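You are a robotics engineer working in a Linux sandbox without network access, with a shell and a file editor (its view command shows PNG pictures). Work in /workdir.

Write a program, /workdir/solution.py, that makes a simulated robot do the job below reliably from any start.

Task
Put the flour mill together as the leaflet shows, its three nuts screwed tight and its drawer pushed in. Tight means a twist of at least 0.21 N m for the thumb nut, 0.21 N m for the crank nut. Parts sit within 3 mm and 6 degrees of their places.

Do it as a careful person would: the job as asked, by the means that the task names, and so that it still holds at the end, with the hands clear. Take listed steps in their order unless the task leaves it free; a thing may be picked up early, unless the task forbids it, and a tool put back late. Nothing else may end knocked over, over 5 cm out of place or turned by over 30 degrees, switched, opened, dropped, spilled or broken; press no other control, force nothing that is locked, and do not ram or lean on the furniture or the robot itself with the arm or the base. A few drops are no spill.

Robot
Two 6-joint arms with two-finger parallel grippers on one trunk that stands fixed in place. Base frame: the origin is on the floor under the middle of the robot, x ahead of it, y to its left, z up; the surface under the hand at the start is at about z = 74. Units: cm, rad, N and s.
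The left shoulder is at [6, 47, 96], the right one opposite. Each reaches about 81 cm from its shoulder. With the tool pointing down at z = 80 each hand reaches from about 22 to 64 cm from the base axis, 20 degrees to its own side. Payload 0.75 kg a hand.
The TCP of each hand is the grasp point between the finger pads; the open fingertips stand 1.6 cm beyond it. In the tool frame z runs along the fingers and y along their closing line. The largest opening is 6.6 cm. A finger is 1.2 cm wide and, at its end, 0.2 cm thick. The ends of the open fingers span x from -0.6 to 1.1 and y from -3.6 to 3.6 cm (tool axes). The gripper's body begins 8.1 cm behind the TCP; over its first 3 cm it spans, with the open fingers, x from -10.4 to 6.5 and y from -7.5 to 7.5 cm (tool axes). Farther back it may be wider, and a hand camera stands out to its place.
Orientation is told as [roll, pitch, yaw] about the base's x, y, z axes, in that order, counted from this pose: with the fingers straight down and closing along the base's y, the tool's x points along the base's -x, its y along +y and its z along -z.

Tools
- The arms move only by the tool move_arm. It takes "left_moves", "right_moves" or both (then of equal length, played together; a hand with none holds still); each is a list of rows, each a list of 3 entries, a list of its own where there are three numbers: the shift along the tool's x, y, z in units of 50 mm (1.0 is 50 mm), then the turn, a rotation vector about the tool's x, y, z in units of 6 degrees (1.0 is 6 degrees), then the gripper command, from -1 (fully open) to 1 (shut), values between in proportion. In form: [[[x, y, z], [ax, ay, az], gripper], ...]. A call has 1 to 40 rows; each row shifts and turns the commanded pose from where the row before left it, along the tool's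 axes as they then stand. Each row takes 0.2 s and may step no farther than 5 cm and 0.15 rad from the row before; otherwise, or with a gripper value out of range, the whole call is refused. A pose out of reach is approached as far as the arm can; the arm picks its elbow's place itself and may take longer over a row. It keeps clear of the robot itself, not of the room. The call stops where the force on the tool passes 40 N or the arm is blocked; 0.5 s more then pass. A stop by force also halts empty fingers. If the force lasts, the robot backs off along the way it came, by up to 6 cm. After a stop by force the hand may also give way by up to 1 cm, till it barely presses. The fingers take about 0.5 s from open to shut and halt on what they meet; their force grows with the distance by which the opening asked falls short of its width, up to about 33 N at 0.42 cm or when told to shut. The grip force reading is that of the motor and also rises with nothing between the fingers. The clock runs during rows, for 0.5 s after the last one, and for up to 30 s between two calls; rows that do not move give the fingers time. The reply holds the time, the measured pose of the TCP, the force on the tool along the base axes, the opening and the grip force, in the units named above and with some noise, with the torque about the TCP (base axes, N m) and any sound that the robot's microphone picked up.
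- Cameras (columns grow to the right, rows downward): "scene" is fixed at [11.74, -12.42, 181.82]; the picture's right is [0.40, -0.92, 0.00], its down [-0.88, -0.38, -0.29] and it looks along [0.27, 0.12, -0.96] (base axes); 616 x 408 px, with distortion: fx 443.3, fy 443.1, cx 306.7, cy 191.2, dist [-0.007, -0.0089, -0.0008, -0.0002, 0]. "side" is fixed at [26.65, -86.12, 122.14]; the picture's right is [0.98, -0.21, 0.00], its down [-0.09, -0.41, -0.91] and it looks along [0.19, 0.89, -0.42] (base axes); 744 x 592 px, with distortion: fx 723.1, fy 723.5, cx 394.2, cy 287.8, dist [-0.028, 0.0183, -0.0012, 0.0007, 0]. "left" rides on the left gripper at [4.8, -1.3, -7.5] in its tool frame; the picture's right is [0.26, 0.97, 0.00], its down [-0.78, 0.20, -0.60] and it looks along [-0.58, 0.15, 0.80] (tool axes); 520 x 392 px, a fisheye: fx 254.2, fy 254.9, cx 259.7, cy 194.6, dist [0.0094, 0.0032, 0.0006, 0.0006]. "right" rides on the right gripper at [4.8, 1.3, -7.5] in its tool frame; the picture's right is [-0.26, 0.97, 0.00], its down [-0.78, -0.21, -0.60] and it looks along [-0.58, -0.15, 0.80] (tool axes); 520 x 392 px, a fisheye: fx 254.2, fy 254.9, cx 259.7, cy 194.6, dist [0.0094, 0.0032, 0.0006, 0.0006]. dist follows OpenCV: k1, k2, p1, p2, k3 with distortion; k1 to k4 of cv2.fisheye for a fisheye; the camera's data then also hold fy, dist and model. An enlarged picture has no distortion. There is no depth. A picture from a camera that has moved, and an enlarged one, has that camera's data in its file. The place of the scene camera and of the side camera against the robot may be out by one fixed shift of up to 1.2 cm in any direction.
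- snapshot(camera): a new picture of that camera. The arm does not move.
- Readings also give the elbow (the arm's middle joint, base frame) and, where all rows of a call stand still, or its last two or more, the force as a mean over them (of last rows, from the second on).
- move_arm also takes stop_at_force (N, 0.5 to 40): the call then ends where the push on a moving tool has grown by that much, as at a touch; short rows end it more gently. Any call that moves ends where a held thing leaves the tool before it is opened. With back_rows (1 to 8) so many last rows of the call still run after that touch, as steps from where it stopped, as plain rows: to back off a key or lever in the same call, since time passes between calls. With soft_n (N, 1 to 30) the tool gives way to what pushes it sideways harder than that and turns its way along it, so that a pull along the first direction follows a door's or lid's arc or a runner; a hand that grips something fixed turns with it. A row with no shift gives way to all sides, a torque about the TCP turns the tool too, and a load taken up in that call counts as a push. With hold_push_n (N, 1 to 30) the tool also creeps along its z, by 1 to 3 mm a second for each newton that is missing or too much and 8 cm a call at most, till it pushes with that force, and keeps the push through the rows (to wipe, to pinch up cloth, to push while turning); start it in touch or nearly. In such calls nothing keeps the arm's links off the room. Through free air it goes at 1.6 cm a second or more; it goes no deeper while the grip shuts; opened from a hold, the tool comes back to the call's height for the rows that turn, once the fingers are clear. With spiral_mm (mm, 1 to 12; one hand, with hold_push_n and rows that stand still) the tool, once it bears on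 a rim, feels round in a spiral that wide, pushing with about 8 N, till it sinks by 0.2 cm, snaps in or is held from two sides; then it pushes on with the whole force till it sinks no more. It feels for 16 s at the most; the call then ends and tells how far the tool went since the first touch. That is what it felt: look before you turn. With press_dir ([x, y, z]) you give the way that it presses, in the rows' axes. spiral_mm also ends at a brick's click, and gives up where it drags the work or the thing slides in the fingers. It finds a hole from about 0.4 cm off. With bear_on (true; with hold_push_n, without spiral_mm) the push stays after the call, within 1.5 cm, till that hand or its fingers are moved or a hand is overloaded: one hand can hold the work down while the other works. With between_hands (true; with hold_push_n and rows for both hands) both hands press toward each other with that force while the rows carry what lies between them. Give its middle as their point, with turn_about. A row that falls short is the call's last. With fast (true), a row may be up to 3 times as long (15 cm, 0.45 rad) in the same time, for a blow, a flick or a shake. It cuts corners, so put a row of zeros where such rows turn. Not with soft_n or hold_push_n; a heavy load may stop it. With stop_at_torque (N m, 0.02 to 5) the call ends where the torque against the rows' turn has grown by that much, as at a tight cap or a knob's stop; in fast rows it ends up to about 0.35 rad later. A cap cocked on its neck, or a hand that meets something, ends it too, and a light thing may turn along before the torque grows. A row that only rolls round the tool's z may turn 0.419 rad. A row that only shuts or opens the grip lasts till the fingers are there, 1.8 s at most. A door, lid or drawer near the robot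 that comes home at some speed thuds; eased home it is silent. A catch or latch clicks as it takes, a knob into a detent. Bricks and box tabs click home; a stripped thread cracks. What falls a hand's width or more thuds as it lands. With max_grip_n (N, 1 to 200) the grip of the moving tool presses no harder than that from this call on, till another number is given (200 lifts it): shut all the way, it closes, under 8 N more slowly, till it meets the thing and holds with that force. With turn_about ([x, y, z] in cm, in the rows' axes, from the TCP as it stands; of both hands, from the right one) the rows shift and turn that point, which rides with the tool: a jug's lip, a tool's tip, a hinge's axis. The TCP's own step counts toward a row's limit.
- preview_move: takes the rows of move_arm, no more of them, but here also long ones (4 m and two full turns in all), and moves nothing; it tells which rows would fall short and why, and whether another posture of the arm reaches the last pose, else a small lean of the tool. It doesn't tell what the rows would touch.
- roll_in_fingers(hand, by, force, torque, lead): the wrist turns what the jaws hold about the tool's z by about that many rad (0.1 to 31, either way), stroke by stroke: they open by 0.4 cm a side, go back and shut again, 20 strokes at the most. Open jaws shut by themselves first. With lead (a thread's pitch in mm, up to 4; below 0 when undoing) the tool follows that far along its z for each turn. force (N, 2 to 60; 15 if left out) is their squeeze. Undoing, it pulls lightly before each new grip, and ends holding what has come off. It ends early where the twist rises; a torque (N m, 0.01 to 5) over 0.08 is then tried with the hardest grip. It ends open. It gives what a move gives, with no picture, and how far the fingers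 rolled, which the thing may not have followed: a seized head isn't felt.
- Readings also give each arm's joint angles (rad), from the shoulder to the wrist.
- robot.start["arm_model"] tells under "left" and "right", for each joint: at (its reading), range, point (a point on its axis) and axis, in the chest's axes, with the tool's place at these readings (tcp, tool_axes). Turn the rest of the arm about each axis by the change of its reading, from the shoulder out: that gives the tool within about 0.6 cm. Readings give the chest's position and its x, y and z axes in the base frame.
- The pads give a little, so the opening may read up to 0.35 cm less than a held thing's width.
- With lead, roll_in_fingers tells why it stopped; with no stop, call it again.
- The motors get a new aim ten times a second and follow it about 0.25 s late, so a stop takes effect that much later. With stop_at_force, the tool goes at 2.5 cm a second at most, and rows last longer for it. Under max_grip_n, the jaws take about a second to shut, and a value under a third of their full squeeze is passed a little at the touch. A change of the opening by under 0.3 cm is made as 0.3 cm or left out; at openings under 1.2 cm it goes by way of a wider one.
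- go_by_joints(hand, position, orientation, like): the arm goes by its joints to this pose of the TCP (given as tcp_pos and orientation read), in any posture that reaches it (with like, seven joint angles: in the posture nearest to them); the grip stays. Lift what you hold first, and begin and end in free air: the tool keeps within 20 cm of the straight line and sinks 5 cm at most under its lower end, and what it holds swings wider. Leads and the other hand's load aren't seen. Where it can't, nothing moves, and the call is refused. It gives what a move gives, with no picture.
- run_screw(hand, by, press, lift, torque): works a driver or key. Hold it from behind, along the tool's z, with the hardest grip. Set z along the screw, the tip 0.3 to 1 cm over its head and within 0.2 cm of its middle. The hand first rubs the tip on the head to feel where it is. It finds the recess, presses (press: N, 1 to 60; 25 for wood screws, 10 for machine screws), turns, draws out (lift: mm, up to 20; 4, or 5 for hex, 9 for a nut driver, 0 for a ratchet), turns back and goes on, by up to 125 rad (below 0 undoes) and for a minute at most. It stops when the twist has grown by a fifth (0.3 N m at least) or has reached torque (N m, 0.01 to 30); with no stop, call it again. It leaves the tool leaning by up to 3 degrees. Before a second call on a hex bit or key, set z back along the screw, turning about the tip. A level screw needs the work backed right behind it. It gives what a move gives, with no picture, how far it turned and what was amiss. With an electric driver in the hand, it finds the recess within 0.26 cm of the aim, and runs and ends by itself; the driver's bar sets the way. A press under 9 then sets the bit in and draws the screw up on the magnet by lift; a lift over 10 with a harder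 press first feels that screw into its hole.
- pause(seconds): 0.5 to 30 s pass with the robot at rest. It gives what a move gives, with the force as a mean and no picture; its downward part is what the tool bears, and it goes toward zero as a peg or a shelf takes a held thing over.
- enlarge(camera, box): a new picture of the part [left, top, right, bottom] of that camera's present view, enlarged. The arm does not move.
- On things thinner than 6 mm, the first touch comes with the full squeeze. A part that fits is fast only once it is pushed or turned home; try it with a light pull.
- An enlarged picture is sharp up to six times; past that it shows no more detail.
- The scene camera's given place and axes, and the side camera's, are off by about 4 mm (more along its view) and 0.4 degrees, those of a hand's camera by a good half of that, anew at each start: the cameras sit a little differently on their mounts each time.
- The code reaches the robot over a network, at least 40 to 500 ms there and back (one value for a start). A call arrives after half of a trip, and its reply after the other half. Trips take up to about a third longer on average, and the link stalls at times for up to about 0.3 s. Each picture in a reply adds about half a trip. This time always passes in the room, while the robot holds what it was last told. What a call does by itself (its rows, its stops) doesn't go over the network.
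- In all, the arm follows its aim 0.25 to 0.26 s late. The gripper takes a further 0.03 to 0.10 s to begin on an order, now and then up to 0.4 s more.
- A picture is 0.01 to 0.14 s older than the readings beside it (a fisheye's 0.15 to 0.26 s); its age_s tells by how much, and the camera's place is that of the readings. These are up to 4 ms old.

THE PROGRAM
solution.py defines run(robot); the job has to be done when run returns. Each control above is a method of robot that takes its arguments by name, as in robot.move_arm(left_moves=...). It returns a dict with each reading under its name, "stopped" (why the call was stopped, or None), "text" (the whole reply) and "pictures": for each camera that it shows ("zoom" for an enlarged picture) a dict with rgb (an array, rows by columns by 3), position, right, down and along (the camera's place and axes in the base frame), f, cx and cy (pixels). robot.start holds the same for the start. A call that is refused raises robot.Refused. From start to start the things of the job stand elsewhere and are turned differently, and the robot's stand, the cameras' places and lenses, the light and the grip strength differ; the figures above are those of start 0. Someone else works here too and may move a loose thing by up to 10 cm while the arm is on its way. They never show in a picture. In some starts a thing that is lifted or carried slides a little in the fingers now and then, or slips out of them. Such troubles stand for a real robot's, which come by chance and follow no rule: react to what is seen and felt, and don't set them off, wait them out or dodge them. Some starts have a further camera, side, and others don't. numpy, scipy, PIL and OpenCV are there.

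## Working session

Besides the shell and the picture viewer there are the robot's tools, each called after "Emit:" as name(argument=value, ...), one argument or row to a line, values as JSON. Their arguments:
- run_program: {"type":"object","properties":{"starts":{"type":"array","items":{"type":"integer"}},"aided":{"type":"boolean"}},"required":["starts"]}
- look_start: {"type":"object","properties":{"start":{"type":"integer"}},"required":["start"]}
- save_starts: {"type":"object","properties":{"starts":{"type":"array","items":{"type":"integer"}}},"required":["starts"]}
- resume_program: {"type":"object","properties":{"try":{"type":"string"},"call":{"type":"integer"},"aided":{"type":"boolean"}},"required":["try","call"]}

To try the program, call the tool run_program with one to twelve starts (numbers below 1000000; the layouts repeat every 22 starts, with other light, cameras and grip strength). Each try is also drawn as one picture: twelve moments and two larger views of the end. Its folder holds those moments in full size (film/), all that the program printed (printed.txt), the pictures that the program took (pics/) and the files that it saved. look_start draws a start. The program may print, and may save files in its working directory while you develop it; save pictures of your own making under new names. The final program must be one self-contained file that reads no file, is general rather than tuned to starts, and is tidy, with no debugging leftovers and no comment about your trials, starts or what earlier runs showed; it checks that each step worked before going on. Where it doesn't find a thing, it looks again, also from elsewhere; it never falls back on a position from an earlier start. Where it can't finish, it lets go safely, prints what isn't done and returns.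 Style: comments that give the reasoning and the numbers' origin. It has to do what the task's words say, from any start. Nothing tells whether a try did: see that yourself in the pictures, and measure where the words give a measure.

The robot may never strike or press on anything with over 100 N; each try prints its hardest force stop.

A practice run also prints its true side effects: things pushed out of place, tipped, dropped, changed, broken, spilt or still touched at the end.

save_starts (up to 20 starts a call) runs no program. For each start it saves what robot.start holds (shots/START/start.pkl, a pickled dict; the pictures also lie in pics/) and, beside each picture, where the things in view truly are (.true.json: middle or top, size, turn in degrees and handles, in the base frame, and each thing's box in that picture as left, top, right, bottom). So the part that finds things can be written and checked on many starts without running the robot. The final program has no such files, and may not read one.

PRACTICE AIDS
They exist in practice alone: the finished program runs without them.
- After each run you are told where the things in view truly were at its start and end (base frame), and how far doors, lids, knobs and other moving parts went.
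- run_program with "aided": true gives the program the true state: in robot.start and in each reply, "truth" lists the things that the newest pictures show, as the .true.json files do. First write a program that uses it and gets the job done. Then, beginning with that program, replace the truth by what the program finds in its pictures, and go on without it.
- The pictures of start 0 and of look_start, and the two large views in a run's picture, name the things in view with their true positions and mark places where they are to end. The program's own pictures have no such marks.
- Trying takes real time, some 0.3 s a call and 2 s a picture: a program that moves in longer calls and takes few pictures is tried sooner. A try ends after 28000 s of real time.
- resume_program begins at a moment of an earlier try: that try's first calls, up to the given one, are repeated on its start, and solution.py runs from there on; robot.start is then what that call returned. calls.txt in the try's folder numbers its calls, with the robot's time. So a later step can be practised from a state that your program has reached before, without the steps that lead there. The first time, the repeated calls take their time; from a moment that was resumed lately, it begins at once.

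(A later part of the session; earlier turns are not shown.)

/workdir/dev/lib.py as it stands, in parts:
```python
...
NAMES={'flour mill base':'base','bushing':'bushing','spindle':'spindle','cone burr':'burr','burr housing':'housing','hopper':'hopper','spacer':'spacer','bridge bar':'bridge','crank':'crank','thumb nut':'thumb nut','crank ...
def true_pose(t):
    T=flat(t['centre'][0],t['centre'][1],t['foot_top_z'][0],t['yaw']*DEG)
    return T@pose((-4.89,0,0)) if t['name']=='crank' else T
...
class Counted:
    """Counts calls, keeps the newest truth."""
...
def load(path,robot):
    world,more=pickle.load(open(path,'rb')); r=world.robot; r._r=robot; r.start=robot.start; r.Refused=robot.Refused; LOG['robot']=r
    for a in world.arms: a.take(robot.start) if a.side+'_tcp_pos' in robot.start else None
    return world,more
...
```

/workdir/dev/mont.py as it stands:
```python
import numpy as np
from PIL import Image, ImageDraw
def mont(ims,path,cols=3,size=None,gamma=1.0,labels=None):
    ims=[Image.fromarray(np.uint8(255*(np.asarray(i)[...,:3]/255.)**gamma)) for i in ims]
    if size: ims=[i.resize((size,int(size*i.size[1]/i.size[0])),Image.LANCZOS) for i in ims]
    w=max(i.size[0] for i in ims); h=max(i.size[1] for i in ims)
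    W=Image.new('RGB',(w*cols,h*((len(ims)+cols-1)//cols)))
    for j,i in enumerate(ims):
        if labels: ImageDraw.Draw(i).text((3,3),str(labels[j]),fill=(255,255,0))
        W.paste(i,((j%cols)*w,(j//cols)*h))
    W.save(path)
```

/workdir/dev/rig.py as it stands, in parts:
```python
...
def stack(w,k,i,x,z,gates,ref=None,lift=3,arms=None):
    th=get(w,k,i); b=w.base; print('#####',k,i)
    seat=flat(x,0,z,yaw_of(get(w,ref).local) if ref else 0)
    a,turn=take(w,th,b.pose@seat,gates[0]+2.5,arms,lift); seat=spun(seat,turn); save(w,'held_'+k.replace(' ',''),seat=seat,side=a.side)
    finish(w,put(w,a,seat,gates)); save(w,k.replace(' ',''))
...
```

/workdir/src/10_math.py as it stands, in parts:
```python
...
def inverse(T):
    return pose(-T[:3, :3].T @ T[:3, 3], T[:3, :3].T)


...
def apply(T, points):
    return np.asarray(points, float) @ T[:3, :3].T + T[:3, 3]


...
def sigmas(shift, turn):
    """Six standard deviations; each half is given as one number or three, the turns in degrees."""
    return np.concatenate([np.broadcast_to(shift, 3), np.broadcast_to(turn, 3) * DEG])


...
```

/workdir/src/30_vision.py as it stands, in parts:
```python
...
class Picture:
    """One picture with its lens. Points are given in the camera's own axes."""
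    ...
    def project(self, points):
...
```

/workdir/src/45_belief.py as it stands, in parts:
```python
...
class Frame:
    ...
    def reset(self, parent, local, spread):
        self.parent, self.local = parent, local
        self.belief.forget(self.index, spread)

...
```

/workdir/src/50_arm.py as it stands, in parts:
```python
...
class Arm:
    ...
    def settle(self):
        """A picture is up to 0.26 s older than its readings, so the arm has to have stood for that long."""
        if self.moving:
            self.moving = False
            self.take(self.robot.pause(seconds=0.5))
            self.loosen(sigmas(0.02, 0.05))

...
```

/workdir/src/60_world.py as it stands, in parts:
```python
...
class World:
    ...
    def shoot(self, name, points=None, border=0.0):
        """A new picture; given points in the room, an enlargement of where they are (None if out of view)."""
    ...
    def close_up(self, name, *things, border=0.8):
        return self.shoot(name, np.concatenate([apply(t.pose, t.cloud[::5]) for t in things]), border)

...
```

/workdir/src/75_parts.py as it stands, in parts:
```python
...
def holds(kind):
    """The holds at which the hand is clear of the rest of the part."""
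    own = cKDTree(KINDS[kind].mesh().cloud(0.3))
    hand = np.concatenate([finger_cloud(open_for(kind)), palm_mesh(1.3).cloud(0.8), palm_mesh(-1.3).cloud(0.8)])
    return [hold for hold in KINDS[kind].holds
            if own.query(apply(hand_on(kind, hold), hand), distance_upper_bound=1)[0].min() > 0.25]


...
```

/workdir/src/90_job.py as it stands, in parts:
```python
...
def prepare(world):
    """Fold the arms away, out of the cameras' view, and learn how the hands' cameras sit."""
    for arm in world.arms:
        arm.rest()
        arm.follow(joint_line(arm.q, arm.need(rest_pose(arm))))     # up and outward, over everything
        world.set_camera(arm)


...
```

```bash
cd /workdir; pkill -f dev/dry.py; cat logs/dryB.txt | cut -c1-150 | head -40; cat > solution.py <<'EOF'
import sys; sys.path.insert(0,'/workdir/dev')
import lib
from lib import *
def run(robot):
    r=Counted(robot); w=World(r); prepare(w)
    out=dict(start={k:v for k,v in robot.start.items() if k not in('pictures','truth')},tiles={},shots={},truth={})
    def pack(d):
        d=dict(d); d['jpg']=cv2.imencode('.jpg',np.asarray(d.pop('rgb'))[...,:3],[1,97])[1]; return d
    def keep(reply):
        for t in reply.get('truth',[]): out['truth'][t['name'],tuple(t['centre'])]=t
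    keep(robot.start)
    for a in w.arms: a.settle()
    out['reply']={k:v for k,v in w.arms[1].reply.items() if k not in('pictures','truth')}
    for name in w.cameras:
        rep=r.snapshot(camera=name); keep(rep); out['shots'][name]=pack(rep['pictures'][name])
    for name,size in (('scene',110),('side',200)):
        if name not in w.cameras: continue
        cam=w.cameras[name]; L=cam.lens
        pts=np.array([(x,y,z) for x in np.arange(24,68,2.) for y in np.arange(-76,56,2.) for z in ((74,) if x>62 else (74,82))])
        px=L.project(apply(inverse(cam.pose),pts)); px=px[L.holds(px,0)]
        cells=sorted(set(map(tuple,(px//(size-6)).astype(int)))); out['tiles'][name]=[]
        for i,j in cells:
            x0,y0=min(i*(size-6),L.width-size),min(j*(size-6),L.height-size); box=[int(x0),int(y0),int(x0+size),int(y0+size)]
            rep=r.enlarge(camera=name,box=box); keep(rep); d=pack(rep['pictures']['zoom']); d['box']=box; out['tiles'][name].append(d)
        print(name,len(cells))
    pickle.dump(out,open('data.pkl','wb'))
EOF
```

```text
=== layout 7
   lower bushing (1s)
     take bushing left (0, 35) -1.03 150 90 (6s)
   spindle (1s)
     take spindle left (45, 42) -0.67 270 90 (2s)
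   cone burr (3s)
     take burr left (45, 35) -1.11 90 0 (1s)
   burr housing (1s)
     take housing left (90, 42) -2.21 0 0 (1s)
   first spacer (1s)
     take spacer left (0, 42) -0.85 180 90 (4s)
   second spacer (1s)
     take spacer left (0, 42) -0.91 330 345 (2s)
   hopper (1s)
     take hopper left (90, 0) -0.2 255 105 (1s)
   bridge (1s)
     take bridge left (0, 35) -0.59 180 0 (0s)
   upper bushing (2s)
     take bushing left (0, 35) -0.7 330 15 (2s)
   first thumb nut (1s)
     take thumb nut left (0, 35) -0.47 135 15 (7s)
      swing left [ 90.  56.  22. -11. -45.] idle [0. 0. 0. 0.] (4s)
   second thumb nut (0s)
     take thumb nut right (0, 35) -0.24 225 135 (3s)
      swing left [105.  73.  41.   9. -22.] idle [0. 0. 0. 0.] (2s)
   crank (0s)
     aside crank [29. -3.] 0 (4s)
     take crank right (0, 30) -0.66 0 0 (0s)
     take crank left (0, 30) -0.29 0 0 (4s)
   crank nut (1s)
     take crank nut left (22.5, 35) -0.36 90 30 (1s)
```

Emit:
run_program(
  starts=[0,1,2,3,4,5,6,7,8,9,10],
  aided=true,
)

```text
start 0: the program ran to its end; ended at 21 s after 48 calls; force stops 0; side effects: none; picture: runs/048_start0/film.png
truly, at the start (base frame, cm): flour mill base middle [46.5, -2.0, 83.5], turned -92.0 degrees; flour drawer middle [38.0, -36.5, 76.2], turned 87.0 degrees; bushing middle [46.3, 39.1, 76.9], turned -93.0 degrees; bushing middle [46.0, 33.1, 76.9], turned -93.0 degrees; spindle middle [52.5, 22.8, 82.1], turned -93.0 degrees; cone burr middle [45.1, 25.7, 77.6], turned -93.0 degrees; burr housing middle [29.4, -10.7, 76.3], turned -30.0 degrees; hopper middle [39.7, -24.7, 76.6], turned -153.0 degrees; spacer middle [53.8, 38.8, 80.4], turned -93.0 degrees; spacer middle [53.5, 32.8, 80.4], turned -93.0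 degrees; bridge bar middle [38.5, 33.5, 77.2], turned -93.0 degrees; crank middle [48.8, -26.3, 76.9], turned 87.0 degrees; thumb nut middle [34.8, 11.6, 74.7], turned 65.0 degrees; thumb nut middle [30.4, 1.7, 74.7], turned -32.0 degrees; crank nut middle [38.4, 21.5, 77.3], turned 87.0 degrees; mill parts board middle [45.9, 30.1, 76.0], turned -93.0 degrees
truly, at the end (base frame, cm): flour mill base middle [46.5, -2.0, 83.5], turned -92.0 degrees; flour drawer middle [38.0, -36.5, 76.2], turned 87.0 degrees; bushing middle [46.3, 39.1, 76.9], turned -93.0 degrees; bushing middle [46.0, 33.1, 76.9], turned -93.0 degrees; spindle middle [52.5, 22.8, 82.1], turned -93.0 degrees; cone burr middle [45.1, 25.7, 77.6], turned -93.0 degrees; burr housing middle [29.4, -10.7, 76.3], turned -30.0 degrees; hopper middle [39.7, -24.7, 76.6], turned -153.0 degrees; spacer middle [53.8, 38.8, 80.4], turned -93.0 degrees; spacer middle [53.5, 32.8, 80.4], turned -93.0 degrees; bridge bar middle [38.5, 33.5, 77.2], turned -93.0 degrees; crank middle [48.8, -26.3, 76.9], turned 87.0 degrees; thumb nut middle [34.8, 11.6, 74.7], turned 65.0 degrees; thumb nut middle [30.4, 1.7, 74.7], turned -32.0 degrees; crank nut middle [38.4, 21.5, 77.3], turned 87.0 degrees; pusher middle [36.1, -63.8, 79.6], turned -90.0 degrees
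scene 17
side 11

start 1: the program ran to its end; ended at 29 s after 48 calls; force stops 0; side effects: none; picture: runs/048_start1/film.png
truly, at the start (base frame, cm): flour mill base middle [47.1, 3.9, 83.5], turned -89.0 degrees; flour drawer middle [44.0, -38.8, 76.2], turned -135.0 degrees; bushing middle [42.9, 41.7, 76.9], turned -100.0 degrees; bushing middle [41.8, 35.8, 76.9], turned -100.0 degrees; spindle middle [47.0, 24.8, 82.1], turned -100.0 degrees; cone burr middle [40.0, 28.5, 77.6], turned -100.0 degrees; burr housing middle [31.1, -22.8, 76.3], turned -43.0 degrees; hopper middle [31.6, -8.6, 76.6], turned 73.0 degrees; spacer middle [50.2, 40.4, 80.4], turned -100.0 degrees; spacer middle [49.2, 34.5, 80.4], turned -100.0 degrees; bridge bar middle [34.4, 37.2, 77.2], turned -100.0 degrees; crank middle [44.9, -22.5, 76.9], turned 71.0 degrees; thumb nut middle [50.8, -11.6, 74.7], turned 104.0 degrees; thumb nut middle [31.7, 4.8, 74.7], turned 103.0 degrees; crank nut middle [32.8, 25.2, 77.3], turned 80.0 degrees; mill parts board middle [41.3, 32.9, 76.0], turned -100.0 degrees
truly, at the end (base frame, cm): flour mill base middle [47.1, 3.9, 83.5], turned -89.0 degrees; flour drawer middle [44.0, -38.8, 76.2], turned -135.0 degrees; bushing middle [42.9, 41.7, 76.9], turned -100.0 degrees; bushing middle [41.8, 35.8, 76.9], turned -100.0 degrees; spindle middle [47.0, 24.8, 82.1], turned -100.0 degrees; cone burr middle [40.0, 28.5, 77.6], turned -100.0 degrees; burr housing middle [31.1, -22.8, 76.3], turned -43.0 degrees; hopper middle [31.6, -8.6, 76.6], turned 73.0 degrees; spacer middle [50.2, 40.4, 80.4], turned -100.0 degrees; spacer middle [49.2, 34.5, 80.4], turned -100.0 degrees; bridge bar middle [34.4, 37.2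, 77.2], turned -100.0 degrees; crank middle [44.9, -22.5, 76.9], turned 71.0 degrees; thumb nut middle [50.8, -11.6, 74.7], turned 104.0 degrees; thumb nut middle [31.7, 4.8, 74.7], turned 103.0 degrees; crank nut middle [32.8, 25.2, 77.3], turned 80.0 degrees; pusher middle [36.1, -58.8, 79.6], turned -90.0 degrees
scene 18
side 10

start 2: the program ran to its end; ended at 21 s after 50 calls; force stops 0; side effects: none; picture: runs/048_start2/film.png
truly, at the start (base frame, cm): flour mill base middle [45.9, -8.0, 83.5], turned -90.0 degrees; flour drawer middle [32.9, -53.2, 76.2], turned -14.0 degrees; bushing middle [53.5, 30.0, 76.9], turned -92.0 degrees; bushing middle [53.3, 24.0, 76.9], turned -92.0 degrees; spindle middle [59.9, 13.7, 82.1], turned -92.0 degrees; cone burr middle [52.5, 16.5, 77.6], turned -92.0 degrees; burr housing middle [45.3, -50.8, 76.3], turned -67.0 degrees; hopper middle [41.8, -33.0, 76.6], turned 43.0 degrees; spacer middle [61.0, 29.7, 80.4], turned -92.0 degrees; spacer middle [60.8, 23.7, 80.4], turned -92.0 degrees; bridge bar middle [45.8, 24.3, 77.2], turned -92.0 degrees; crank middle [32.0, -14.7, 76.9], turned -1.0 degrees; thumb nut middle [33.9, -8.2, 74.7], turned -130.0 degrees; thumb nut middle [60.8, 3.4, 74.7], turned -34.0 degrees; crank nut middle [45.8, 12.3, 77.3], turned 88.0 degrees; mill parts board middle [53.2, 21.0, 76.0], turned -92.0 degrees
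truly, at the end (base frame, cm): flour mill base middle [45.9, -8.0, 83.5], turned -90.0 degrees; flour drawer middle [32.9, -53.2, 76.2], turned -14.0 degrees; bushing middle [53.5, 30.0, 76.9], turned -92.0 degrees; bushing middle [53.3, 24.0, 76.9], turned -92.0 degrees; spindle middle [59.9, 13.7, 82.1], turned -92.0 degrees; cone burr middle [52.5, 16.5, 77.6], turned -92.0 degrees; burr housing middle [45.3, -50.8, 76.3], turned -67.0 degrees; hopper middle [41.8, -33.0, 76.6], turned 43.0 degrees; spacer middle [61.0, 29.7, 80.4], turned -92.0 degrees; spacer middle [60.8, 23.7, 80.4], turned -92.0 degrees; bridge bar middle [45.8, 24.3, 77.2], turned -92.0 degrees; crank middle [32.0, -14.7, 76.9], turned -1.0 degrees; thumb nut middle [33.9, -8.2, 74.7], turned -130.0 degrees; thumb nut middle [60.8, 3.4, 74.7], turned -34.0 degrees; crank nut middle [45.8, 12.3, 77.3], turned 88.0 degrees; pusher middle [36.1, -68.8, 79.6], turned -90.0 degrees
scene 19
side 11

start 3: the program ran to its end; ended at 31 s after 48 calls; force stops 0; side effects: none; picture: runs/048_start3/film.png
truly, at the start (base frame, cm): flour mill base middle [46.1, 8.0, 83.5], turned -90.0 degrees; flour drawer middle [33.8, -29.2, 76.2], turned 43.0 degrees; bushing middle [45.1, 49.3, 76.9], turned -89.0 degrees; bushing middle [45.2, 43.3, 76.9], turned -89.0 degrees; spindle middle [52.5, 33.5, 82.1], turned -89.0 degrees; cone burr middle [44.9, 35.8, 77.6], turned -89.0 degrees; burr housing middle [30.2, -12.7, 76.3], turned 111.0 degrees; hopper middle [44.6, -12.4, 76.6], turned -64.0 degrees; spacer middle [52.6, 49.5, 80.4], turned -89.0 degrees; spacer middle [52.7, 43.5, 80.4], turned -89.0 degrees; bridge bar middle [37.7, 43.2, 77.2], turned -89.0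 degrees; crank middle [49.1, -27.1, 76.9], turned 113.0 degrees; thumb nut middle [27.8, 7.3, 74.7], turned -85.0 degrees; thumb nut middle [34.7, 1.7, 74.7], turned 141.0 degrees; crank nut middle [38.5, 31.2, 77.3], turned 91.0 degrees; mill parts board middle [45.3, 40.3, 76.0], turned -89.0 degrees
truly, at the end (base frame, cm): flour mill base middle [46.1, 8.0, 83.5], turned -90.0 degrees; flour drawer middle [33.8, -29.2, 76.2], turned 43.0 degrees; bushing middle [45.1, 49.3, 76.9], turned -89.0 degrees; bushing middle [45.2, 43.3, 76.9], turned -89.0 degrees; spindle middle [52.5, 33.5, 82.1], turned -89.0 degrees; cone burr middle [44.9, 35.8, 77.6], turned -89.0 degrees; burr housing middle [30.2, -12.7, 76.3], turned 111.0 degrees; hopper middle [44.6, -12.4, 76.6], turned -64.0 degrees; spacer middle [52.6, 49.5, 80.4], turned -89.0 degrees; spacer middle [52.7, 43.5, 80.4], turned -89.0 degrees; bridge bar middle [37.7, 43.2, 77.2], turned -89.0 degrees; crank middle [49.1, -27.1, 76.9], turned 113.0 degrees; thumb nut middle [27.8, 7.3, 74.7], turned -85.0 degrees; thumb nut middle [34.7, 1.7, 74.7], turned 141.0 degrees; crank nut middle [38.5, 31.2, 77.3], turned 91.0 degrees; pusher middle [36.1, -53.8, 79.6], turned -90.0 degrees
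scene 18
side 10

start 4: the program ran to its end; ended at 41 s after 44 calls; force stops 0; side effects: none; picture: runs/048_start4/film.png
truly, at the start (base frame, cm): flour mill base middle [51.4, 9.4, 83.5], turned -93.0 degrees; flour drawer middle [37.8, -22.0, 76.2], turned 23.0 degrees; bushing middle [45.3, 47.7, 76.9], turned -88.0 degrees; bushing middle [45.5, 41.8, 76.9], turned -88.0 degrees; spindle middle [52.9, 32.1, 82.1], turned -88.0 degrees; cone burr middle [45.3, 34.2, 77.6], turned -88.0 degrees; burr housing middle [38.1, 6.1, 76.3], turned -101.0 degrees; hopper middle [51.8, -16.7, 76.6], turned 25.0 degrees; spacer middle [52.8, 48.1, 80.4], turned -88.0 degrees; spacer middle [53.0, 42.1, 80.4], turned -88.0 degrees; bridge bar middle [38.0, 41.4, 77.2], turned -88.0 degrees; crank middle [40.4, -39.9, 76.9], turned 50.0 degrees; thumb nut middle [39.4, -9.8, 74.7], turned 86.0 degrees; thumb nut middle [45.9, 21.5, 74.7], turned 80.0 degrees; crank nut middle [39.0, 29.5, 77.3], turned 92.0 degrees; mill parts board middle [45.6, 38.8, 76.0], turned -88.0 degrees
truly, at the end (base frame, cm): flour mill base middle [51.4, 9.4, 83.5], turned -93.0 degrees; flour drawer middle [37.8, -22.0, 76.2], turned 23.0 degrees; bushing middle [45.3, 47.7, 76.9], turned -88.0 degrees; bushing middle [45.5, 41.8, 76.9], turned -88.0 degrees; spindle middle [52.9, 32.1, 82.1], turned -88.0 degrees; cone burr middle [45.3, 34.2, 77.6], turned -88.0 degrees; burr housing middle [38.1, 6.1, 76.3], turned -101.0 degrees; hopper middle [51.8, -16.7, 76.6], turned 25.0 degrees; spacer middle [52.8, 48.1, 80.4], turned -88.0 degrees; spacer middle [53.0, 42.1, 80.4], turned -88.0 degrees; bridge bar middle [38.0, 41.4, 77.2], turned -88.0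 degrees; crank middle [40.4, -39.9, 76.9], turned 50.0 degrees; thumb nut middle [39.4, -9.8, 74.7], turned 86.0 degrees; thumb nut middle [45.9, 21.5, 74.7], turned 80.0 degrees; crank nut middle [39.0, 29.5, 77.3], turned 92.0 degrees; pusher middle [41.1, -53.8, 79.6], turned -90.0 degrees
scene 14
side 10

start 5: the program ran to its end; ended at 23 s after 48 calls; force stops 0; side effects: none; picture: runs/048_start5/film.png
truly, at the start (base frame, cm): flour mill base middle [47.0, -11.5, 83.5], turned -90.0 degrees; flour drawer middle [41.0, -56.5, 76.2], turned -149.0 degrees; bushing middle [40.1, 27.5, 76.9], turned -84.0 degrees; bushing middle [40.7, 21.5, 76.9], turned -84.0 degrees; spindle middle [48.6, 12.3, 82.1], turned -84.0 degrees; cone burr middle [40.9, 14.0, 77.6], turned -84.0 degrees; burr housing middle [32.4, -14.0, 76.3], turned 118.0 degrees; hopper middle [47.5, -29.2, 76.6], turned -92.0 degrees; spacer middle [47.5, 28.2, 80.4], turned -84.0 degrees; spacer middle [48.1, 22.3, 80.4], turned -84.0 degrees; bridge bar middle [33.2, 20.7, 77.2], turned -84.0 degrees; crank middle [36.1, -31.9, 76.9], turned -74.0 degrees; thumb nut middle [35.2, -1.0, 74.7], turned 69.0 degrees; thumb nut middle [43.1, 0.8, 74.7], turned 65.0 degrees; crank nut middle [34.9, 8.9, 77.3], turned 96.0 degrees; mill parts board middle [41.0, 18.5, 76.0], turned -84.0 degrees
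truly, at the end (base frame, cm): flour mill base middle [47.0, -11.5, 83.5], turned -90.0 degrees; flour drawer middle [41.0, -56.5, 76.2], turned -149.0 degrees; bushing middle [40.1, 27.5, 76.9], turned -84.0 degrees; bushing middle [40.7, 21.5, 76.9], turned -84.0 degrees; spindle middle [48.6, 12.3, 82.1], turned -84.0 degrees; cone burr middle [40.9, 14.0, 77.6], turned -84.0 degrees; burr housing middle [32.4, -14.0, 76.3], turned 118.0 degrees; hopper middle [47.5, -29.2, 76.6], turned -92.0 degrees; spacer middle [47.5, 28.2, 80.4], turned -84.0 degrees; spacer middle [48.1, 22.3, 80.4], turned -84.0 degrees; bridge bar middle [33.2, 20.7, 77.2], turned -84.0 degrees; crank middle [36.1, -31.9, 76.9], turned -74.0 degrees; thumb nut middle [35.2, -1.0, 74.7], turned 69.0 degrees; thumb nut middle [43.1, 0.8, 74.7], turned 65.0 degrees; crank nut middle [34.9, 8.9, 77.3], turned 96.0 degrees; pusher middle [36.1, -73.8, 79.6], turned -90.0 degrees
scene 17
side 11

start 6: the program ran to its end; ended at 24 s after 40 calls; force stops 0; side effects: none; picture: runs/048_start6/film.png
truly, at the start (base frame, cm): flour mill base middle [46.8, -6.4, 83.5], turned -90.0 degrees; flour drawer middle [33.1, -39.6, 76.2], turned 108.0 degrees; bushing middle [39.0, 29.6, 76.9], turned -84.0 degrees; bushing middle [39.6, 23.6, 76.9], turned -84.0 degrees; spindle middle [47.5, 14.4, 82.1], turned -84.0 degrees; cone burr middle [39.8, 16.1, 77.6], turned -84.0 degrees; burr housing middle [34.6, -15.2, 76.3], turned -93.0 degrees; hopper middle [45.8, -26.3, 76.6], turned 178.0 degrees; spacer middle [46.4, 30.3, 80.4], turned -84.0 degrees; spacer middle [47.0, 24.4, 80.4], turned -84.0 degrees; bridge bar middle [32.1, 22.9, 77.2], turned -84.0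 degrees; crank middle [46.7, -40.9, 76.9], turned 43.0 degrees; thumb nut middle [32.1, -2.0, 74.7], turned 102.0 degrees; thumb nut middle [35.6, -26.7, 74.7], turned -29.0 degrees; crank nut middle [33.8, 11.0, 77.3], turned 96.0 degrees; flour mill leaflet middle [64.9, -27.0, 87.3], turned -90.0 degrees
truly, at the end (base frame, cm): flour mill base middle [46.8, -6.4, 83.5], turned -90.0 degrees; flour drawer middle [33.1, -39.6, 76.2], turned 108.0 degrees; bushing middle [39.0, 29.6, 76.9], turned -84.0 degrees; bushing middle [39.6, 23.6, 76.9], turned -84.0 degrees; spindle middle [47.5, 14.4, 82.1], turned -84.0 degrees; cone burr middle [39.8, 16.1, 77.6], turned -84.0 degrees; burr housing middle [34.6, -15.2, 76.3], turned -93.0 degrees; hopper middle [45.8, -26.3, 76.6], turned 178.0 degrees; spacer middle [46.4, 30.3, 80.4], turned -84.0 degrees; spacer middle [47.0, 24.4, 80.4], turned -84.0 degrees; bridge bar middle [32.1, 22.9, 77.2], turned -84.0 degrees; crank middle [46.7, -40.9, 76.9], turned 43.0 degrees; thumb nut middle [32.1, -2.0, 74.7], turned 102.0 degrees; thumb nut middle [35.6, -26.7, 74.7], turned -29.0 degrees; crank nut middle [33.8, 11.0, 77.3], turned 96.0 degrees; pusher middle [36.1, -68.8, 79.6], turned -90.0 degrees
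scene 12
side 8

start 7: the program ran to its end; ended at 33 s after 44 calls; force stops 0; side effects: none; picture: runs/048_start7/film.png
truly, at the start (base frame, cm): flour mill base middle [47.3, 8.7, 83.5], turned -89.0 degrees; flour drawer middle [39.5, -24.0, 76.2], turned -168.0 degrees; bushing middle [42.7, 42.7, 76.9], turned -82.0 degrees; bushing middle [43.6, 36.8, 76.9], turned -82.0 degrees; spindle middle [51.9, 27.8, 82.1], turned -82.0 degrees; cone burr middle [44.1, 29.3, 77.6], turned -82.0 degrees; burr housing middle [29.0, -12.0, 76.3], turned -95.0 degrees; hopper middle [40.2, -7.5, 76.6], turned 95.0 degrees; spacer middle [50.2, 43.8, 80.4], turned -82.0 degrees; spacer middle [51.0, 37.8, 80.4], turned -82.0 degrees; bridge bar middle [36.1, 35.8, 77.2], turned -82.0 degrees; crank middle [33.7, -37.3, 76.9], turned 151.0 degrees; thumb nut middle [30.3, 6.5, 74.7], turned 153.0 degrees; thumb nut middle [34.5, 13.1, 74.7], turned -78.0 degrees; crank nut middle [38.3, 23.9, 77.3], turned 98.0 degrees; mill parts board middle [44.0, 33.8, 76.0], turned -82.0 degrees
truly, at the end (base frame, cm): flour mill base middle [47.3, 8.7, 83.5], turned -89.0 degrees; flour drawer middle [39.5, -24.0, 76.2], turned -168.0 degrees; bushing middle [42.7, 42.7, 76.9], turned -82.0 degrees; bushing middle [43.6, 36.8, 76.9], turned -82.0 degrees; spindle middle [51.9, 27.8, 82.1], turned -82.0 degrees; cone burr middle [44.1, 29.3, 77.6], turned -82.0 degrees; burr housing middle [29.0, -12.0, 76.3], turned -95.0 degrees; hopper middle [40.2, -7.5, 76.6], turned 95.0 degrees; spacer middle [50.2, 43.8, 80.4], turned -82.0 degrees; spacer middle [51.0, 37.8, 80.4], turned -82.0 degrees; bridge bar middle [36.1, 35.8, 77.2], turned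 -82.0 degrees; crank middle [33.7, -37.3, 76.9], turned 151.0 degrees; thumb nut middle [30.3, 6.5, 74.7], turned 153.0 degrees; thumb nut middle [34.5, 13.1, 74.7], turned -78.0 degrees; crank nut middle [38.3, 23.9, 77.3], turned 98.0 degrees; pusher middle [36.1, -53.8, 79.6], turned -90.0 degrees
scene 17
side 7

start 8: the program ran to its end; ended at 27 s after 42 calls; force stops 0; side effects: none; picture: runs/048_start8/film.png
truly, at the start (base frame, cm): flour mill base middle [45.5, 0.8, 83.5], turned -88.0 degrees; flour drawer middle [31.9, -36.1, 76.2], turned 165.0 degrees; bushing middle [40.7, 38.3, 76.9], turned -94.0 degrees; bushing middle [40.3, 32.3, 76.9], turned -94.0 degrees; spindle middle [46.6, 21.8, 82.1], turned -94.0 degrees; cone burr middle [39.3, 24.8, 77.6], turned -94.0 degrees; burr housing middle [32.0, -17.3, 76.3], turned -93.0 degrees; hopper middle [47.9, -18.8, 76.6], turned 86.0 degrees; spacer middle [48.2, 37.8, 80.4], turned -94.0 degrees; spacer middle [47.8, 31.8, 80.4], turned -94.0 degrees; bridge bar middle [32.8, 32.8, 77.2], turned -94.0 degrees; crank middle [40.3, -31.0, 76.9], turned -83.0 degrees; thumb nut middle [55.4, 12.1, 74.7], turned 133.0 degrees; thumb nut middle [33.4, -2.3, 74.7], turned 103.0 degrees; crank nut middle [32.5, 20.8, 77.3], turned 86.0 degrees; mill parts board middle [40.1, 29.3, 76.0], turned -94.0 degrees
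truly, at the end (base frame, cm): flour mill base middle [45.5, 0.8, 83.5], turned -88.0 degrees; flour drawer middle [31.9, -36.1, 76.2], turned 165.0 degrees; bushing middle [40.7, 38.3, 76.9], turned -94.0 degrees; bushing middle [40.3, 32.3, 76.9], turned -94.0 degrees; spindle middle [46.6, 21.8, 82.1], turned -94.0 degrees; cone burr middle [39.3, 24.8, 77.6], turned -94.0 degrees; burr housing middle [32.0, -17.3, 76.3], turned -93.0 degrees; hopper middle [47.9, -18.8, 76.6], turned 86.0 degrees; spacer middle [48.2, 37.8, 80.4], turned -94.0 degrees; spacer middle [47.8, 31.8, 80.4], turned -94.0 degrees; bridge bar middle [32.8, 32.8, 77.2], turned -94.0 degrees; crank middle [40.3, -31.0, 76.9], turned -83.0 degrees; thumb nut middle [55.4, 12.1, 74.7], turned 133.0 degrees; thumb nut middle [33.4, -2.3, 74.7], turned 103.0 degrees; crank nut middle [32.5, 20.8, 77.3], turned 86.0 degrees; pusher middle [36.1, -58.8, 79.6], turned -90.0 degrees
scene 13
side 9

start 9: the program ran to its end; ended at 41 s after 49 calls; force stops 0; side effects: none; picture: runs/048_start9/film.png
truly, at the start (base frame, cm): flour mill base middle [46.2, -5.5, 83.5], turned -90.0 degrees; flour drawer middle [37.5, -50.2, 76.2], turned -98.0 degrees; bushing middle [37.9, 34.5, 76.9], turned -90.0 degrees; bushing middle [37.9, 28.5, 76.9], turned -90.0 degrees; spindle middle [45.0, 18.5, 82.1], turned -90.0 degrees; cone burr middle [37.5, 21.0, 77.6], turned -90.0 degrees; burr housing middle [31.3, -3.7, 76.3], turned 135.0 degrees; hopper middle [46.3, -29.8, 76.6], turned 123.0 degrees; spacer middle [45.4, 34.6, 80.4], turned -90.0 degrees; spacer middle [45.4, 28.6, 80.4], turned -90.0 degrees; bridge bar middle [30.4, 28.4, 77.2], turned -90.0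 degrees; crank middle [33.8, -29.9, 76.9], turned 131.0 degrees; thumb nut middle [50.6, -18.5, 74.7], turned -164.0 degrees; thumb nut middle [52.2, 8.0, 74.7], turned 95.0 degrees; crank nut middle [31.0, 16.4, 77.3], turned 90.0 degrees; mill parts board middle [37.9, 25.5, 76.0], turned -90.0 degrees
truly, at the end (base frame, cm): flour mill base middle [46.2, -5.5, 83.5], turned -90.0 degrees; flour drawer middle [37.5, -50.2, 76.2], turned -98.0 degrees; bushing middle [37.9, 34.5, 76.9], turned -90.0 degrees; bushing middle [37.9, 28.5, 76.9], turned -90.0 degrees; spindle middle [45.0, 18.5, 82.1], turned -90.0 degrees; cone burr middle [37.5, 21.0, 77.6], turned -90.0 degrees; burr housing middle [31.3, -3.7, 76.3], turned 135.0 degrees; hopper middle [46.3, -29.8, 76.6], turned 123.0 degrees; spacer middle [45.4, 34.6, 80.4], turned -90.0 degrees; spacer middle [45.4, 28.6, 80.4], turned -90.0 degrees; bridge bar middle [30.4, 28.4, 77.2], turned -90.0 degrees; crank middle [33.8, -29.9, 76.9], turned 131.0 degrees; thumb nut middle [50.6, -18.5, 74.7], turned -164.0 degrees; thumb nut middle [52.2, 8.0, 74.7], turned 95.0 degrees; crank nut middle [31.0, 16.4, 77.3], turned 90.0 degrees; pusher middle [36.1, -68.8, 79.6], turned -90.0 degrees
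scene 17
side 12

start 10: the program ran to its end; ended at 30 s after 47 calls; force stops 0; side effects: none; picture: runs/048_start10/film.png
truly, at the start (base frame, cm): flour mill base middle [47.0, -4.9, 83.5], turned 93.0 degrees; flour drawer middle [39.9, -58.8, 76.2], turned -13.0 degrees; bushing middle [52.0, 28.4, 76.9], turned -97.0 degrees; bushing middle [51.2, 22.5, 76.9], turned -97.0 degrees; spindle middle [56.9, 11.7, 82.1], turned -97.0 degrees; cone burr middle [49.8, 15.1, 77.6], turned -97.0 degrees; burr housing middle [40.5, -41.8, 76.3], turned 178.0 degrees; hopper middle [48.0, -23.1, 76.6], turned -103.0 degrees; spacer middle [59.4, 27.5, 80.4], turned -97.0 degrees; spacer middle [58.7, 21.5, 80.4], turned -97.0 degrees; bridge bar middle [43.8, 23.4, 77.2], turned -97.0 degrees; crank middle [54.5, -49.6, 76.9], turned 89.0 degrees; thumb nut middle [36.4, -9.6, 74.7], turned 76.0 degrees; thumb nut middle [35.8, -28.4, 74.7], turned -35.0 degrees; crank nut middle [42.8, 11.5, 77.3], turned 83.0 degrees
truly, at the end (base frame, cm): flour mill base middle [47.0, -4.9, 83.5], turned 93.0 degrees; flour drawer middle [39.9, -58.8, 76.2], turned -13.0 degrees; bushing middle [52.0, 28.4, 76.9], turned -97.0 degrees; bushing middle [51.2, 22.5, 76.9], turned -97.0 degrees; spindle middle [56.9, 11.7, 82.1], turned -97.0 degrees; cone burr middle [49.8, 15.1, 77.6], turned -97.0 degrees; burr housing middle [40.5, -41.8, 76.3], turned 178.0 degrees; hopper middle [48.0, -23.1, 76.6], turned -103.0 degrees; spacer middle [59.4, 27.5, 80.4], turned -97.0 degrees; spacer middle [58.7, 21.5, 80.4], turned -97.0 degrees; bridge bar middle [43.8, 23.4, 77.2], turned -97.0 degrees; crank middle [54.5, -49.6, 76.9], turned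 89.0 degrees; thumb nut middle [36.4, -9.6, 74.7], turned 76.0 degrees; thumb nut middle [35.8, -28.4, 74.7], turned -35.0 degrees; crank nut middle [42.8, 11.5, 77.3], turned 83.0 degrees; pusher middle [41.1, -73.8, 79.6], turned -90.0 degrees
scene 17
side 10
```

```bash
cd /workdir; mkdir -p data; for s in 0 1 2 3 4 5 6 7 8 9 10; do cp runs/048_start$s/data.pkl data/$s.pkl; done; du -sh data runs; df -h /workdir | tail -1; python3 - <<'EOF'
import pickle,cv2,numpy as np
d=pickle.load(open('data/1.pkl','rb'))
for n in ('scene','side'):
    t=d['tiles'][n][0]; s=d['shots'][n]
    print({k:v for k,v in t.items() if k!='jpg'},cv2.imdecode(t['jpg'],1).shape); print({k:v for k,v in s.items() if k!='jpg'})
for k,t in d['truth'].items():
    if t['name'] in('pusher','flour mill leaflet','mill parts board') or True: print(k,t['yaw'],t.get('size'),t['foot_top_z'])
EOF
```

```text
35M	data
2.8G	runs
/dev/vda        252G  4.5G   77G   6% /
{'position': array([ 54.96,   0.3 , 185.52]), 'right': array([0.0327, 0.9995, 0.    ]), 'down': array([ 0.968 , -0.0317, -0.249 ]), 'along': array([-0.2489,  0.0082, -0.9685]), 'f': 2142.9, 'cx': 1230.9, 'cy': 325.0, 'age_s': 0.137, 'box': [0, 104, 110, 214]} (411, 616, 3)
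{'position': array([ 54.96,   0.3 , 185.52]), 'right': array([0.0327, 0.9995, 0.    ]), 'down': array([ 0.968 , -0.0317, -0.249 ]), 'along': array([-0.2489,  0.0082, -0.9685]), 'f': 575.7, 'cx': 306.7, 'cy': 191.2, 'fy': 575.4, 'dist': array([-0.007 , -0.0089, -0.0008, -0.0002,  0.    ]), 'model': 'radial', 'age_s': 0.116}
{'position': array([  3.93, -87.72, 121.31]), 'right': array([ 0.9156, -0.4022,  0.    ]), 'down': array([-0.1469, -0.3344, -0.9309]), 'along': array([ 0.3744,  0.8523, -0.3652]), 'f': 2362.8, 'cx': 1171.0, 'cy': 275.8, 'age_s': 0.123, 'box': [0, 194, 200, 394]} (590, 744, 3)
{'position': array([  3.93, -87.72, 121.31]), 'right': array([ 0.9156, -0.4022,  0.    ]), 'down': array([-0.1469, -0.3344, -0.9309]), 'along': array([ 0.3744,  0.8523, -0.3652]), 'f': 806.0, 'cx': 394.2, 'cy': 287.8, 'fy': 806.3, 'dist': array([-0.028 ,  0.0183, -0.0012,  0.0007,  0.    ]), 'model': 'radial', 'age_s': 0.121}
('flour mill base', (47.1, 3.9, 83.5)) -89.0 [17.0, 12.4, 19.0] [74.0, 93.0]
('flour drawer', (44.0, -38.8, 76.2)) -135.0 [6.8, 12.1, 4.4] [74.0, 78.4]
('bushing', (42.9, 41.7, 76.9)) -100.0 [2.6, 2.6, 1.9] [76.0, 77.9]
('bushing', (41.8, 35.8, 76.9)) -100.0 [2.6, 2.6, 1.9] [76.0, 77.9]
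('spindle', (47.0, 24.8, 82.1)) -100.0 [2.0, 2.0, 15.5] [74.4, 89.9]
('cone burr', (40.0, 28.5, 77.6)) -100.0 [4.1, 4.1, 3.2] [76.0, 79.2]
('burr housing', (31.1, -22.8, 76.3)) -43.0 [13.6, 5.8, 4.6] [74.0, 78.6]
('hopper', (31.6, -8.6, 76.6)) 73.0 [8.8, 8.8, 5.3] [74.0, 79.3]
('spacer', (50.2, 40.4, 80.4)) -100.0 [1.6, 1.6, 8.8] [76.0, 84.8]
('spacer', (49.2, 34.5, 80.4)) -100.0 [1.6, 1.6, 8.8] [76.0, 84.8]
('bridge bar', (34.4, 37.2, 77.2)) -100.0 [13.8, 3.0, 1.0] [76.7, 77.7]
('crank', (44.9, -22.5, 76.9)) 71.0 [11.9, 2.6, 5.8] [74.0, 79.8]
('thumb nut', (50.8, -11.6, 74.7)) 104.0 [2.8, 2.8, 1.5] [74.0, 75.5]
('thumb nut', (31.7, 4.8, 74.7)) 103.0 [2.8, 2.8, 1.5] [74.0, 75.5]
('crank nut', (32.8, 25.2, 77.3)) 80.0 [2.9, 2.9, 2.7] [76.0, 78.7]
('mill parts board', (41.3, 32.9, 76.0)) -100.0 [25.0, 22.0, 4.0] [74.0, 78.0]
('pusher', (36.1, -58.8, 79.6)) -90.0 [4.4, 4.4, 10.5] [74.4, 84.9]
```

```bash
cd /workdir; cat > dev/emu.py <<'EOF'
"""A robot that stands still, made from saved tiles."""
import sys; sys.path.insert(0,'/workdir/dev')
import lib
from lib import *
def unpack(d):
    d=dict(d); d['rgb']=cv2.imdecode(d.pop('jpg'),1); return d
class Emu:
    def __init__(s,seed,side=True):
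        d=s.d=pickle.load(open(f'/workdir/data/{seed}.pkl','rb')); s.truth=list(d['truth'].values()); s.n=0; s.clock=0
        s.shots={k:unpack(v) for k,v in d['shots'].items() if side or k!='side'}; s.tiles={k:[unpack(t) for t in v] for k,v in d['tiles'].items()}
        s.start=dict(d['start'],**d['reply']); s.start['pictures']=s.shots
    def snapshot(s,camera): s.n+=1; return dict(pictures={camera:s.shots[camera]})
    def pause(s,seconds): return s.start
    def enlarge(s,camera,box):
        s.n+=1; raw=s.shots[camera]; L=Picture(raw); x0,y0,x1,y1=box
        k=min(L.width/(x1-x0),L.height/(y1-y0)); f=L.f*k; r=L.ray(np.array([(x0+x1)/2,(y0+y1)/2])); c=np.array([L.width,L.height])/2-f*r[:2]/r[2]
        u,v=np.meshgrid(np.arange(L.width),np.arange(L.height)); X,Y=(u-c[0])/f,(v-c[1])/f
        px=L.project(np.stack([X,Y,np.ones_like(X)],-1)).astype(np.float32); out=cv2.remap(raw['rgb'],px,None,cv2.INTER_CUBIC)
        for t in s.tiles.get(camera,[]):
            px=np.stack([X*t['f']+t['cx'],Y*t['f']+t['cy']],-1).astype(np.float32); h,w=t['rgb'].shape[:2]
            ok=(px>2).all(-1)&(px<(w-3,h-3)).all(-1)
            if ok.any(): out[ok]=cv2.remap(cv2.GaussianBlur(t['rgb'],(0,0),0.45*t['f']/f) if t['f']>1.3*f else t['rgb'],px,None,cv2.INTER_CUBIC)[ok]
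        return dict(pictures=dict(zoom={**{k:raw[k] for k in('position','right','down','along')},'rgb':out,'f':f,'cx':c[0],'cy':c[1]}))
EOF
cat > /tmp/t4.py <<'EOF'
import sys; sys.path.insert(0,'/workdir/dev')
from emu import *
from mont import *
ims=[]; C={}
for s in range(11):
    r=Emu(s); w=World(r); cam=w.cameras['scene']
    pic=w.shoot('scene'); g=np.array([(x,y,74) for x in np.arange(32,56) for y in np.arange(-40,30)]); px=pic.project(apply(inverse(cam.pose),g)); px=px[pic.holds(px)].astype(int)
    white=np.median(pic.rgb[px[:,1],px[:,0]],0); print(s,'table',white)
    for t in r.truth:
        k=NAMES.get(t['name'])
        if not k: continue
        th=w.add(k,KINDS[k].mesh()); th.reset(None,true_pose(t),sigmas((.05,.05,.01),(.05,.05,.5))); th.known=True
    for th in sorted(w.things,key=lambda t:-t.mesh.radius):
        p=w.close_up('scene',th,border=2.0)
        if p is None: continue
        ok=w.see(p,th)
        q=pic.project(apply(inverse(cam.pose)@th.pose,th.cloud)); q=q[pic.holds(q)].round().astype(int)
        if len(q): C.setdefault(th.kind,[]).append(np.r_[np.median(pic.rgb[q[:,1],q[:,0]],0)/white,getattr(th,'support',0)])
        if s in(0,10) and th.kind in('base','spacer','burr','bushing','thumb nut','spindle','crank nut') and not(th.kind in [i[0] for i in ims if i[2]==s]): ims.append((th.kind,Image.fromarray(p.rgb).resize((308,204)),s))
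    if s in(0,10): ims.append(('side',Image.fromarray(w.close_up('side',w.all('base')[0]).rgb).resize((256,204)),s))
for k,v in C.items():
    v=np.array(v); l=np.log(v[:,:3]); f=np.c_[l.mean(1),l[:,0]-l[:,1],l[:,1]-l[:,2]]; print('%-10s'%k,'mean',f.mean(0),'sd',f.std(0),'support',np.sort(v[:,3]))
mont([i[1] for i in ims],'/workdir/pics/m.png',4)
EOF
export OMP_NUM_THREADS=1; python3 /tmp/t4.py
```

```text
0 table [119. 105.  94.]
1 table [138. 135. 123.]
2 table [153. 143. 134.]
3 table [200. 198. 190.]
4 table [161. 146. 133.]
5 table [143. 120.  92.]
6 table [131. 118.  91.]
7 table [144. 138. 133.]
8 table [137. 132. 125.]
9 table [152. 143. 135.]
10 table [130.  127.  117.5]
board      mean [-0.16  0.18  0.28] sd [0.06 0.02 0.06] support [0.57 0.59 0.64 0.65 0.65 0.71 0.72 0.74 0.81]
base       mean [-0.74 -0.07 -0.12] sd [0.07 0.02 0.07] support [0.   0.   0.   0.69 0.7  0.7  0.71 0.71 0.74 0.75 0.8 ]
spindle    mean [-0.29  0.14  0.15] sd [0.11 0.03 0.07] support [0.   0.   0.42 0.43 0.48 0.49 0.5  0.55 0.57 0.6  0.62]
housing    mean [-0.72 -0.07 -0.1 ] sd [0.3  0.02 0.07] support [0.   0.   0.   0.59 0.63 0.66 0.66 0.68 0.69 0.71 0.74]
drawer     mean [-0.57  0.18  0.21] sd [0.12 0.06 0.13] support [0.   0.   0.   0.55 0.55 0.56 0.58 0.61 0.62 0.63 0.69]
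bridge     mean [-0.78 -0.01 -0.04] sd [0.25 0.03 0.06] support [0.4  0.42 0.47 0.63 0.65 0.68 0.68 0.69 0.72 0.73 0.74]
crank      mean [-0.33  0.31  0.09] sd [0.17 0.17 0.11] support [0.   0.   0.   0.37 0.42 0.44 0.48 0.57 0.58 0.58 0.62]
hopper     mean [-1.08  1.24  0.07] sd [0.29 0.33 0.11] support [0.   0.   0.   0.53 0.59 0.61 0.63 0.65 0.66 0.71 0.71]
spacer     mean [-0.25  0.16  0.22] sd [0.1  0.03 0.08] support [0.   0.   0.   0.39 0.4  0.41 0.42 0.43 0.43 0.44 0.49 0.49 0.49 0.5  0.51 0.51 0.51 0.52 0.52 0.53 0.55 0.56]
burr       mean [-0.49  0.1   0.15] sd [0.18 0.03 0.05] support [0.   0.56 0.57 0.57 0.58 0.58 0.6  0.6  0.62 0.62 0.64]
crank nut  mean [-0.74  0.07  0.05] sd [0.29 0.03 0.05] support [0.   0.6  0.66 0.69 0.69 0.72 0.72 0.73 0.75 0.76 0.77]
bushing    mean [0.22 0.02 0.05] sd [0.1  0.05 0.06] support [0.   0.   0.51 0.51 0.53 0.55 0.57 0.57 0.58 0.59 0.6  0.6  0.6  0.61 0.61 0.62 0.63 0.63 0.64 0.64 0.64 0.66]
thumb nut  mean [-0.13  0.08  0.46] sd [0.24 0.05 0.23] support [0.   0.   0.   0.   0.   0.41 0.44 0.48 0.5  0.51 0.54 0.55 0.56 0.56 0.56 0.57 0.58 0.6  0.61 0.64 0.66 0.69]
leaflet    mean [ 0.45 -0.07 -0.2 ] sd [0. 0. 0.] support [0.43]
```

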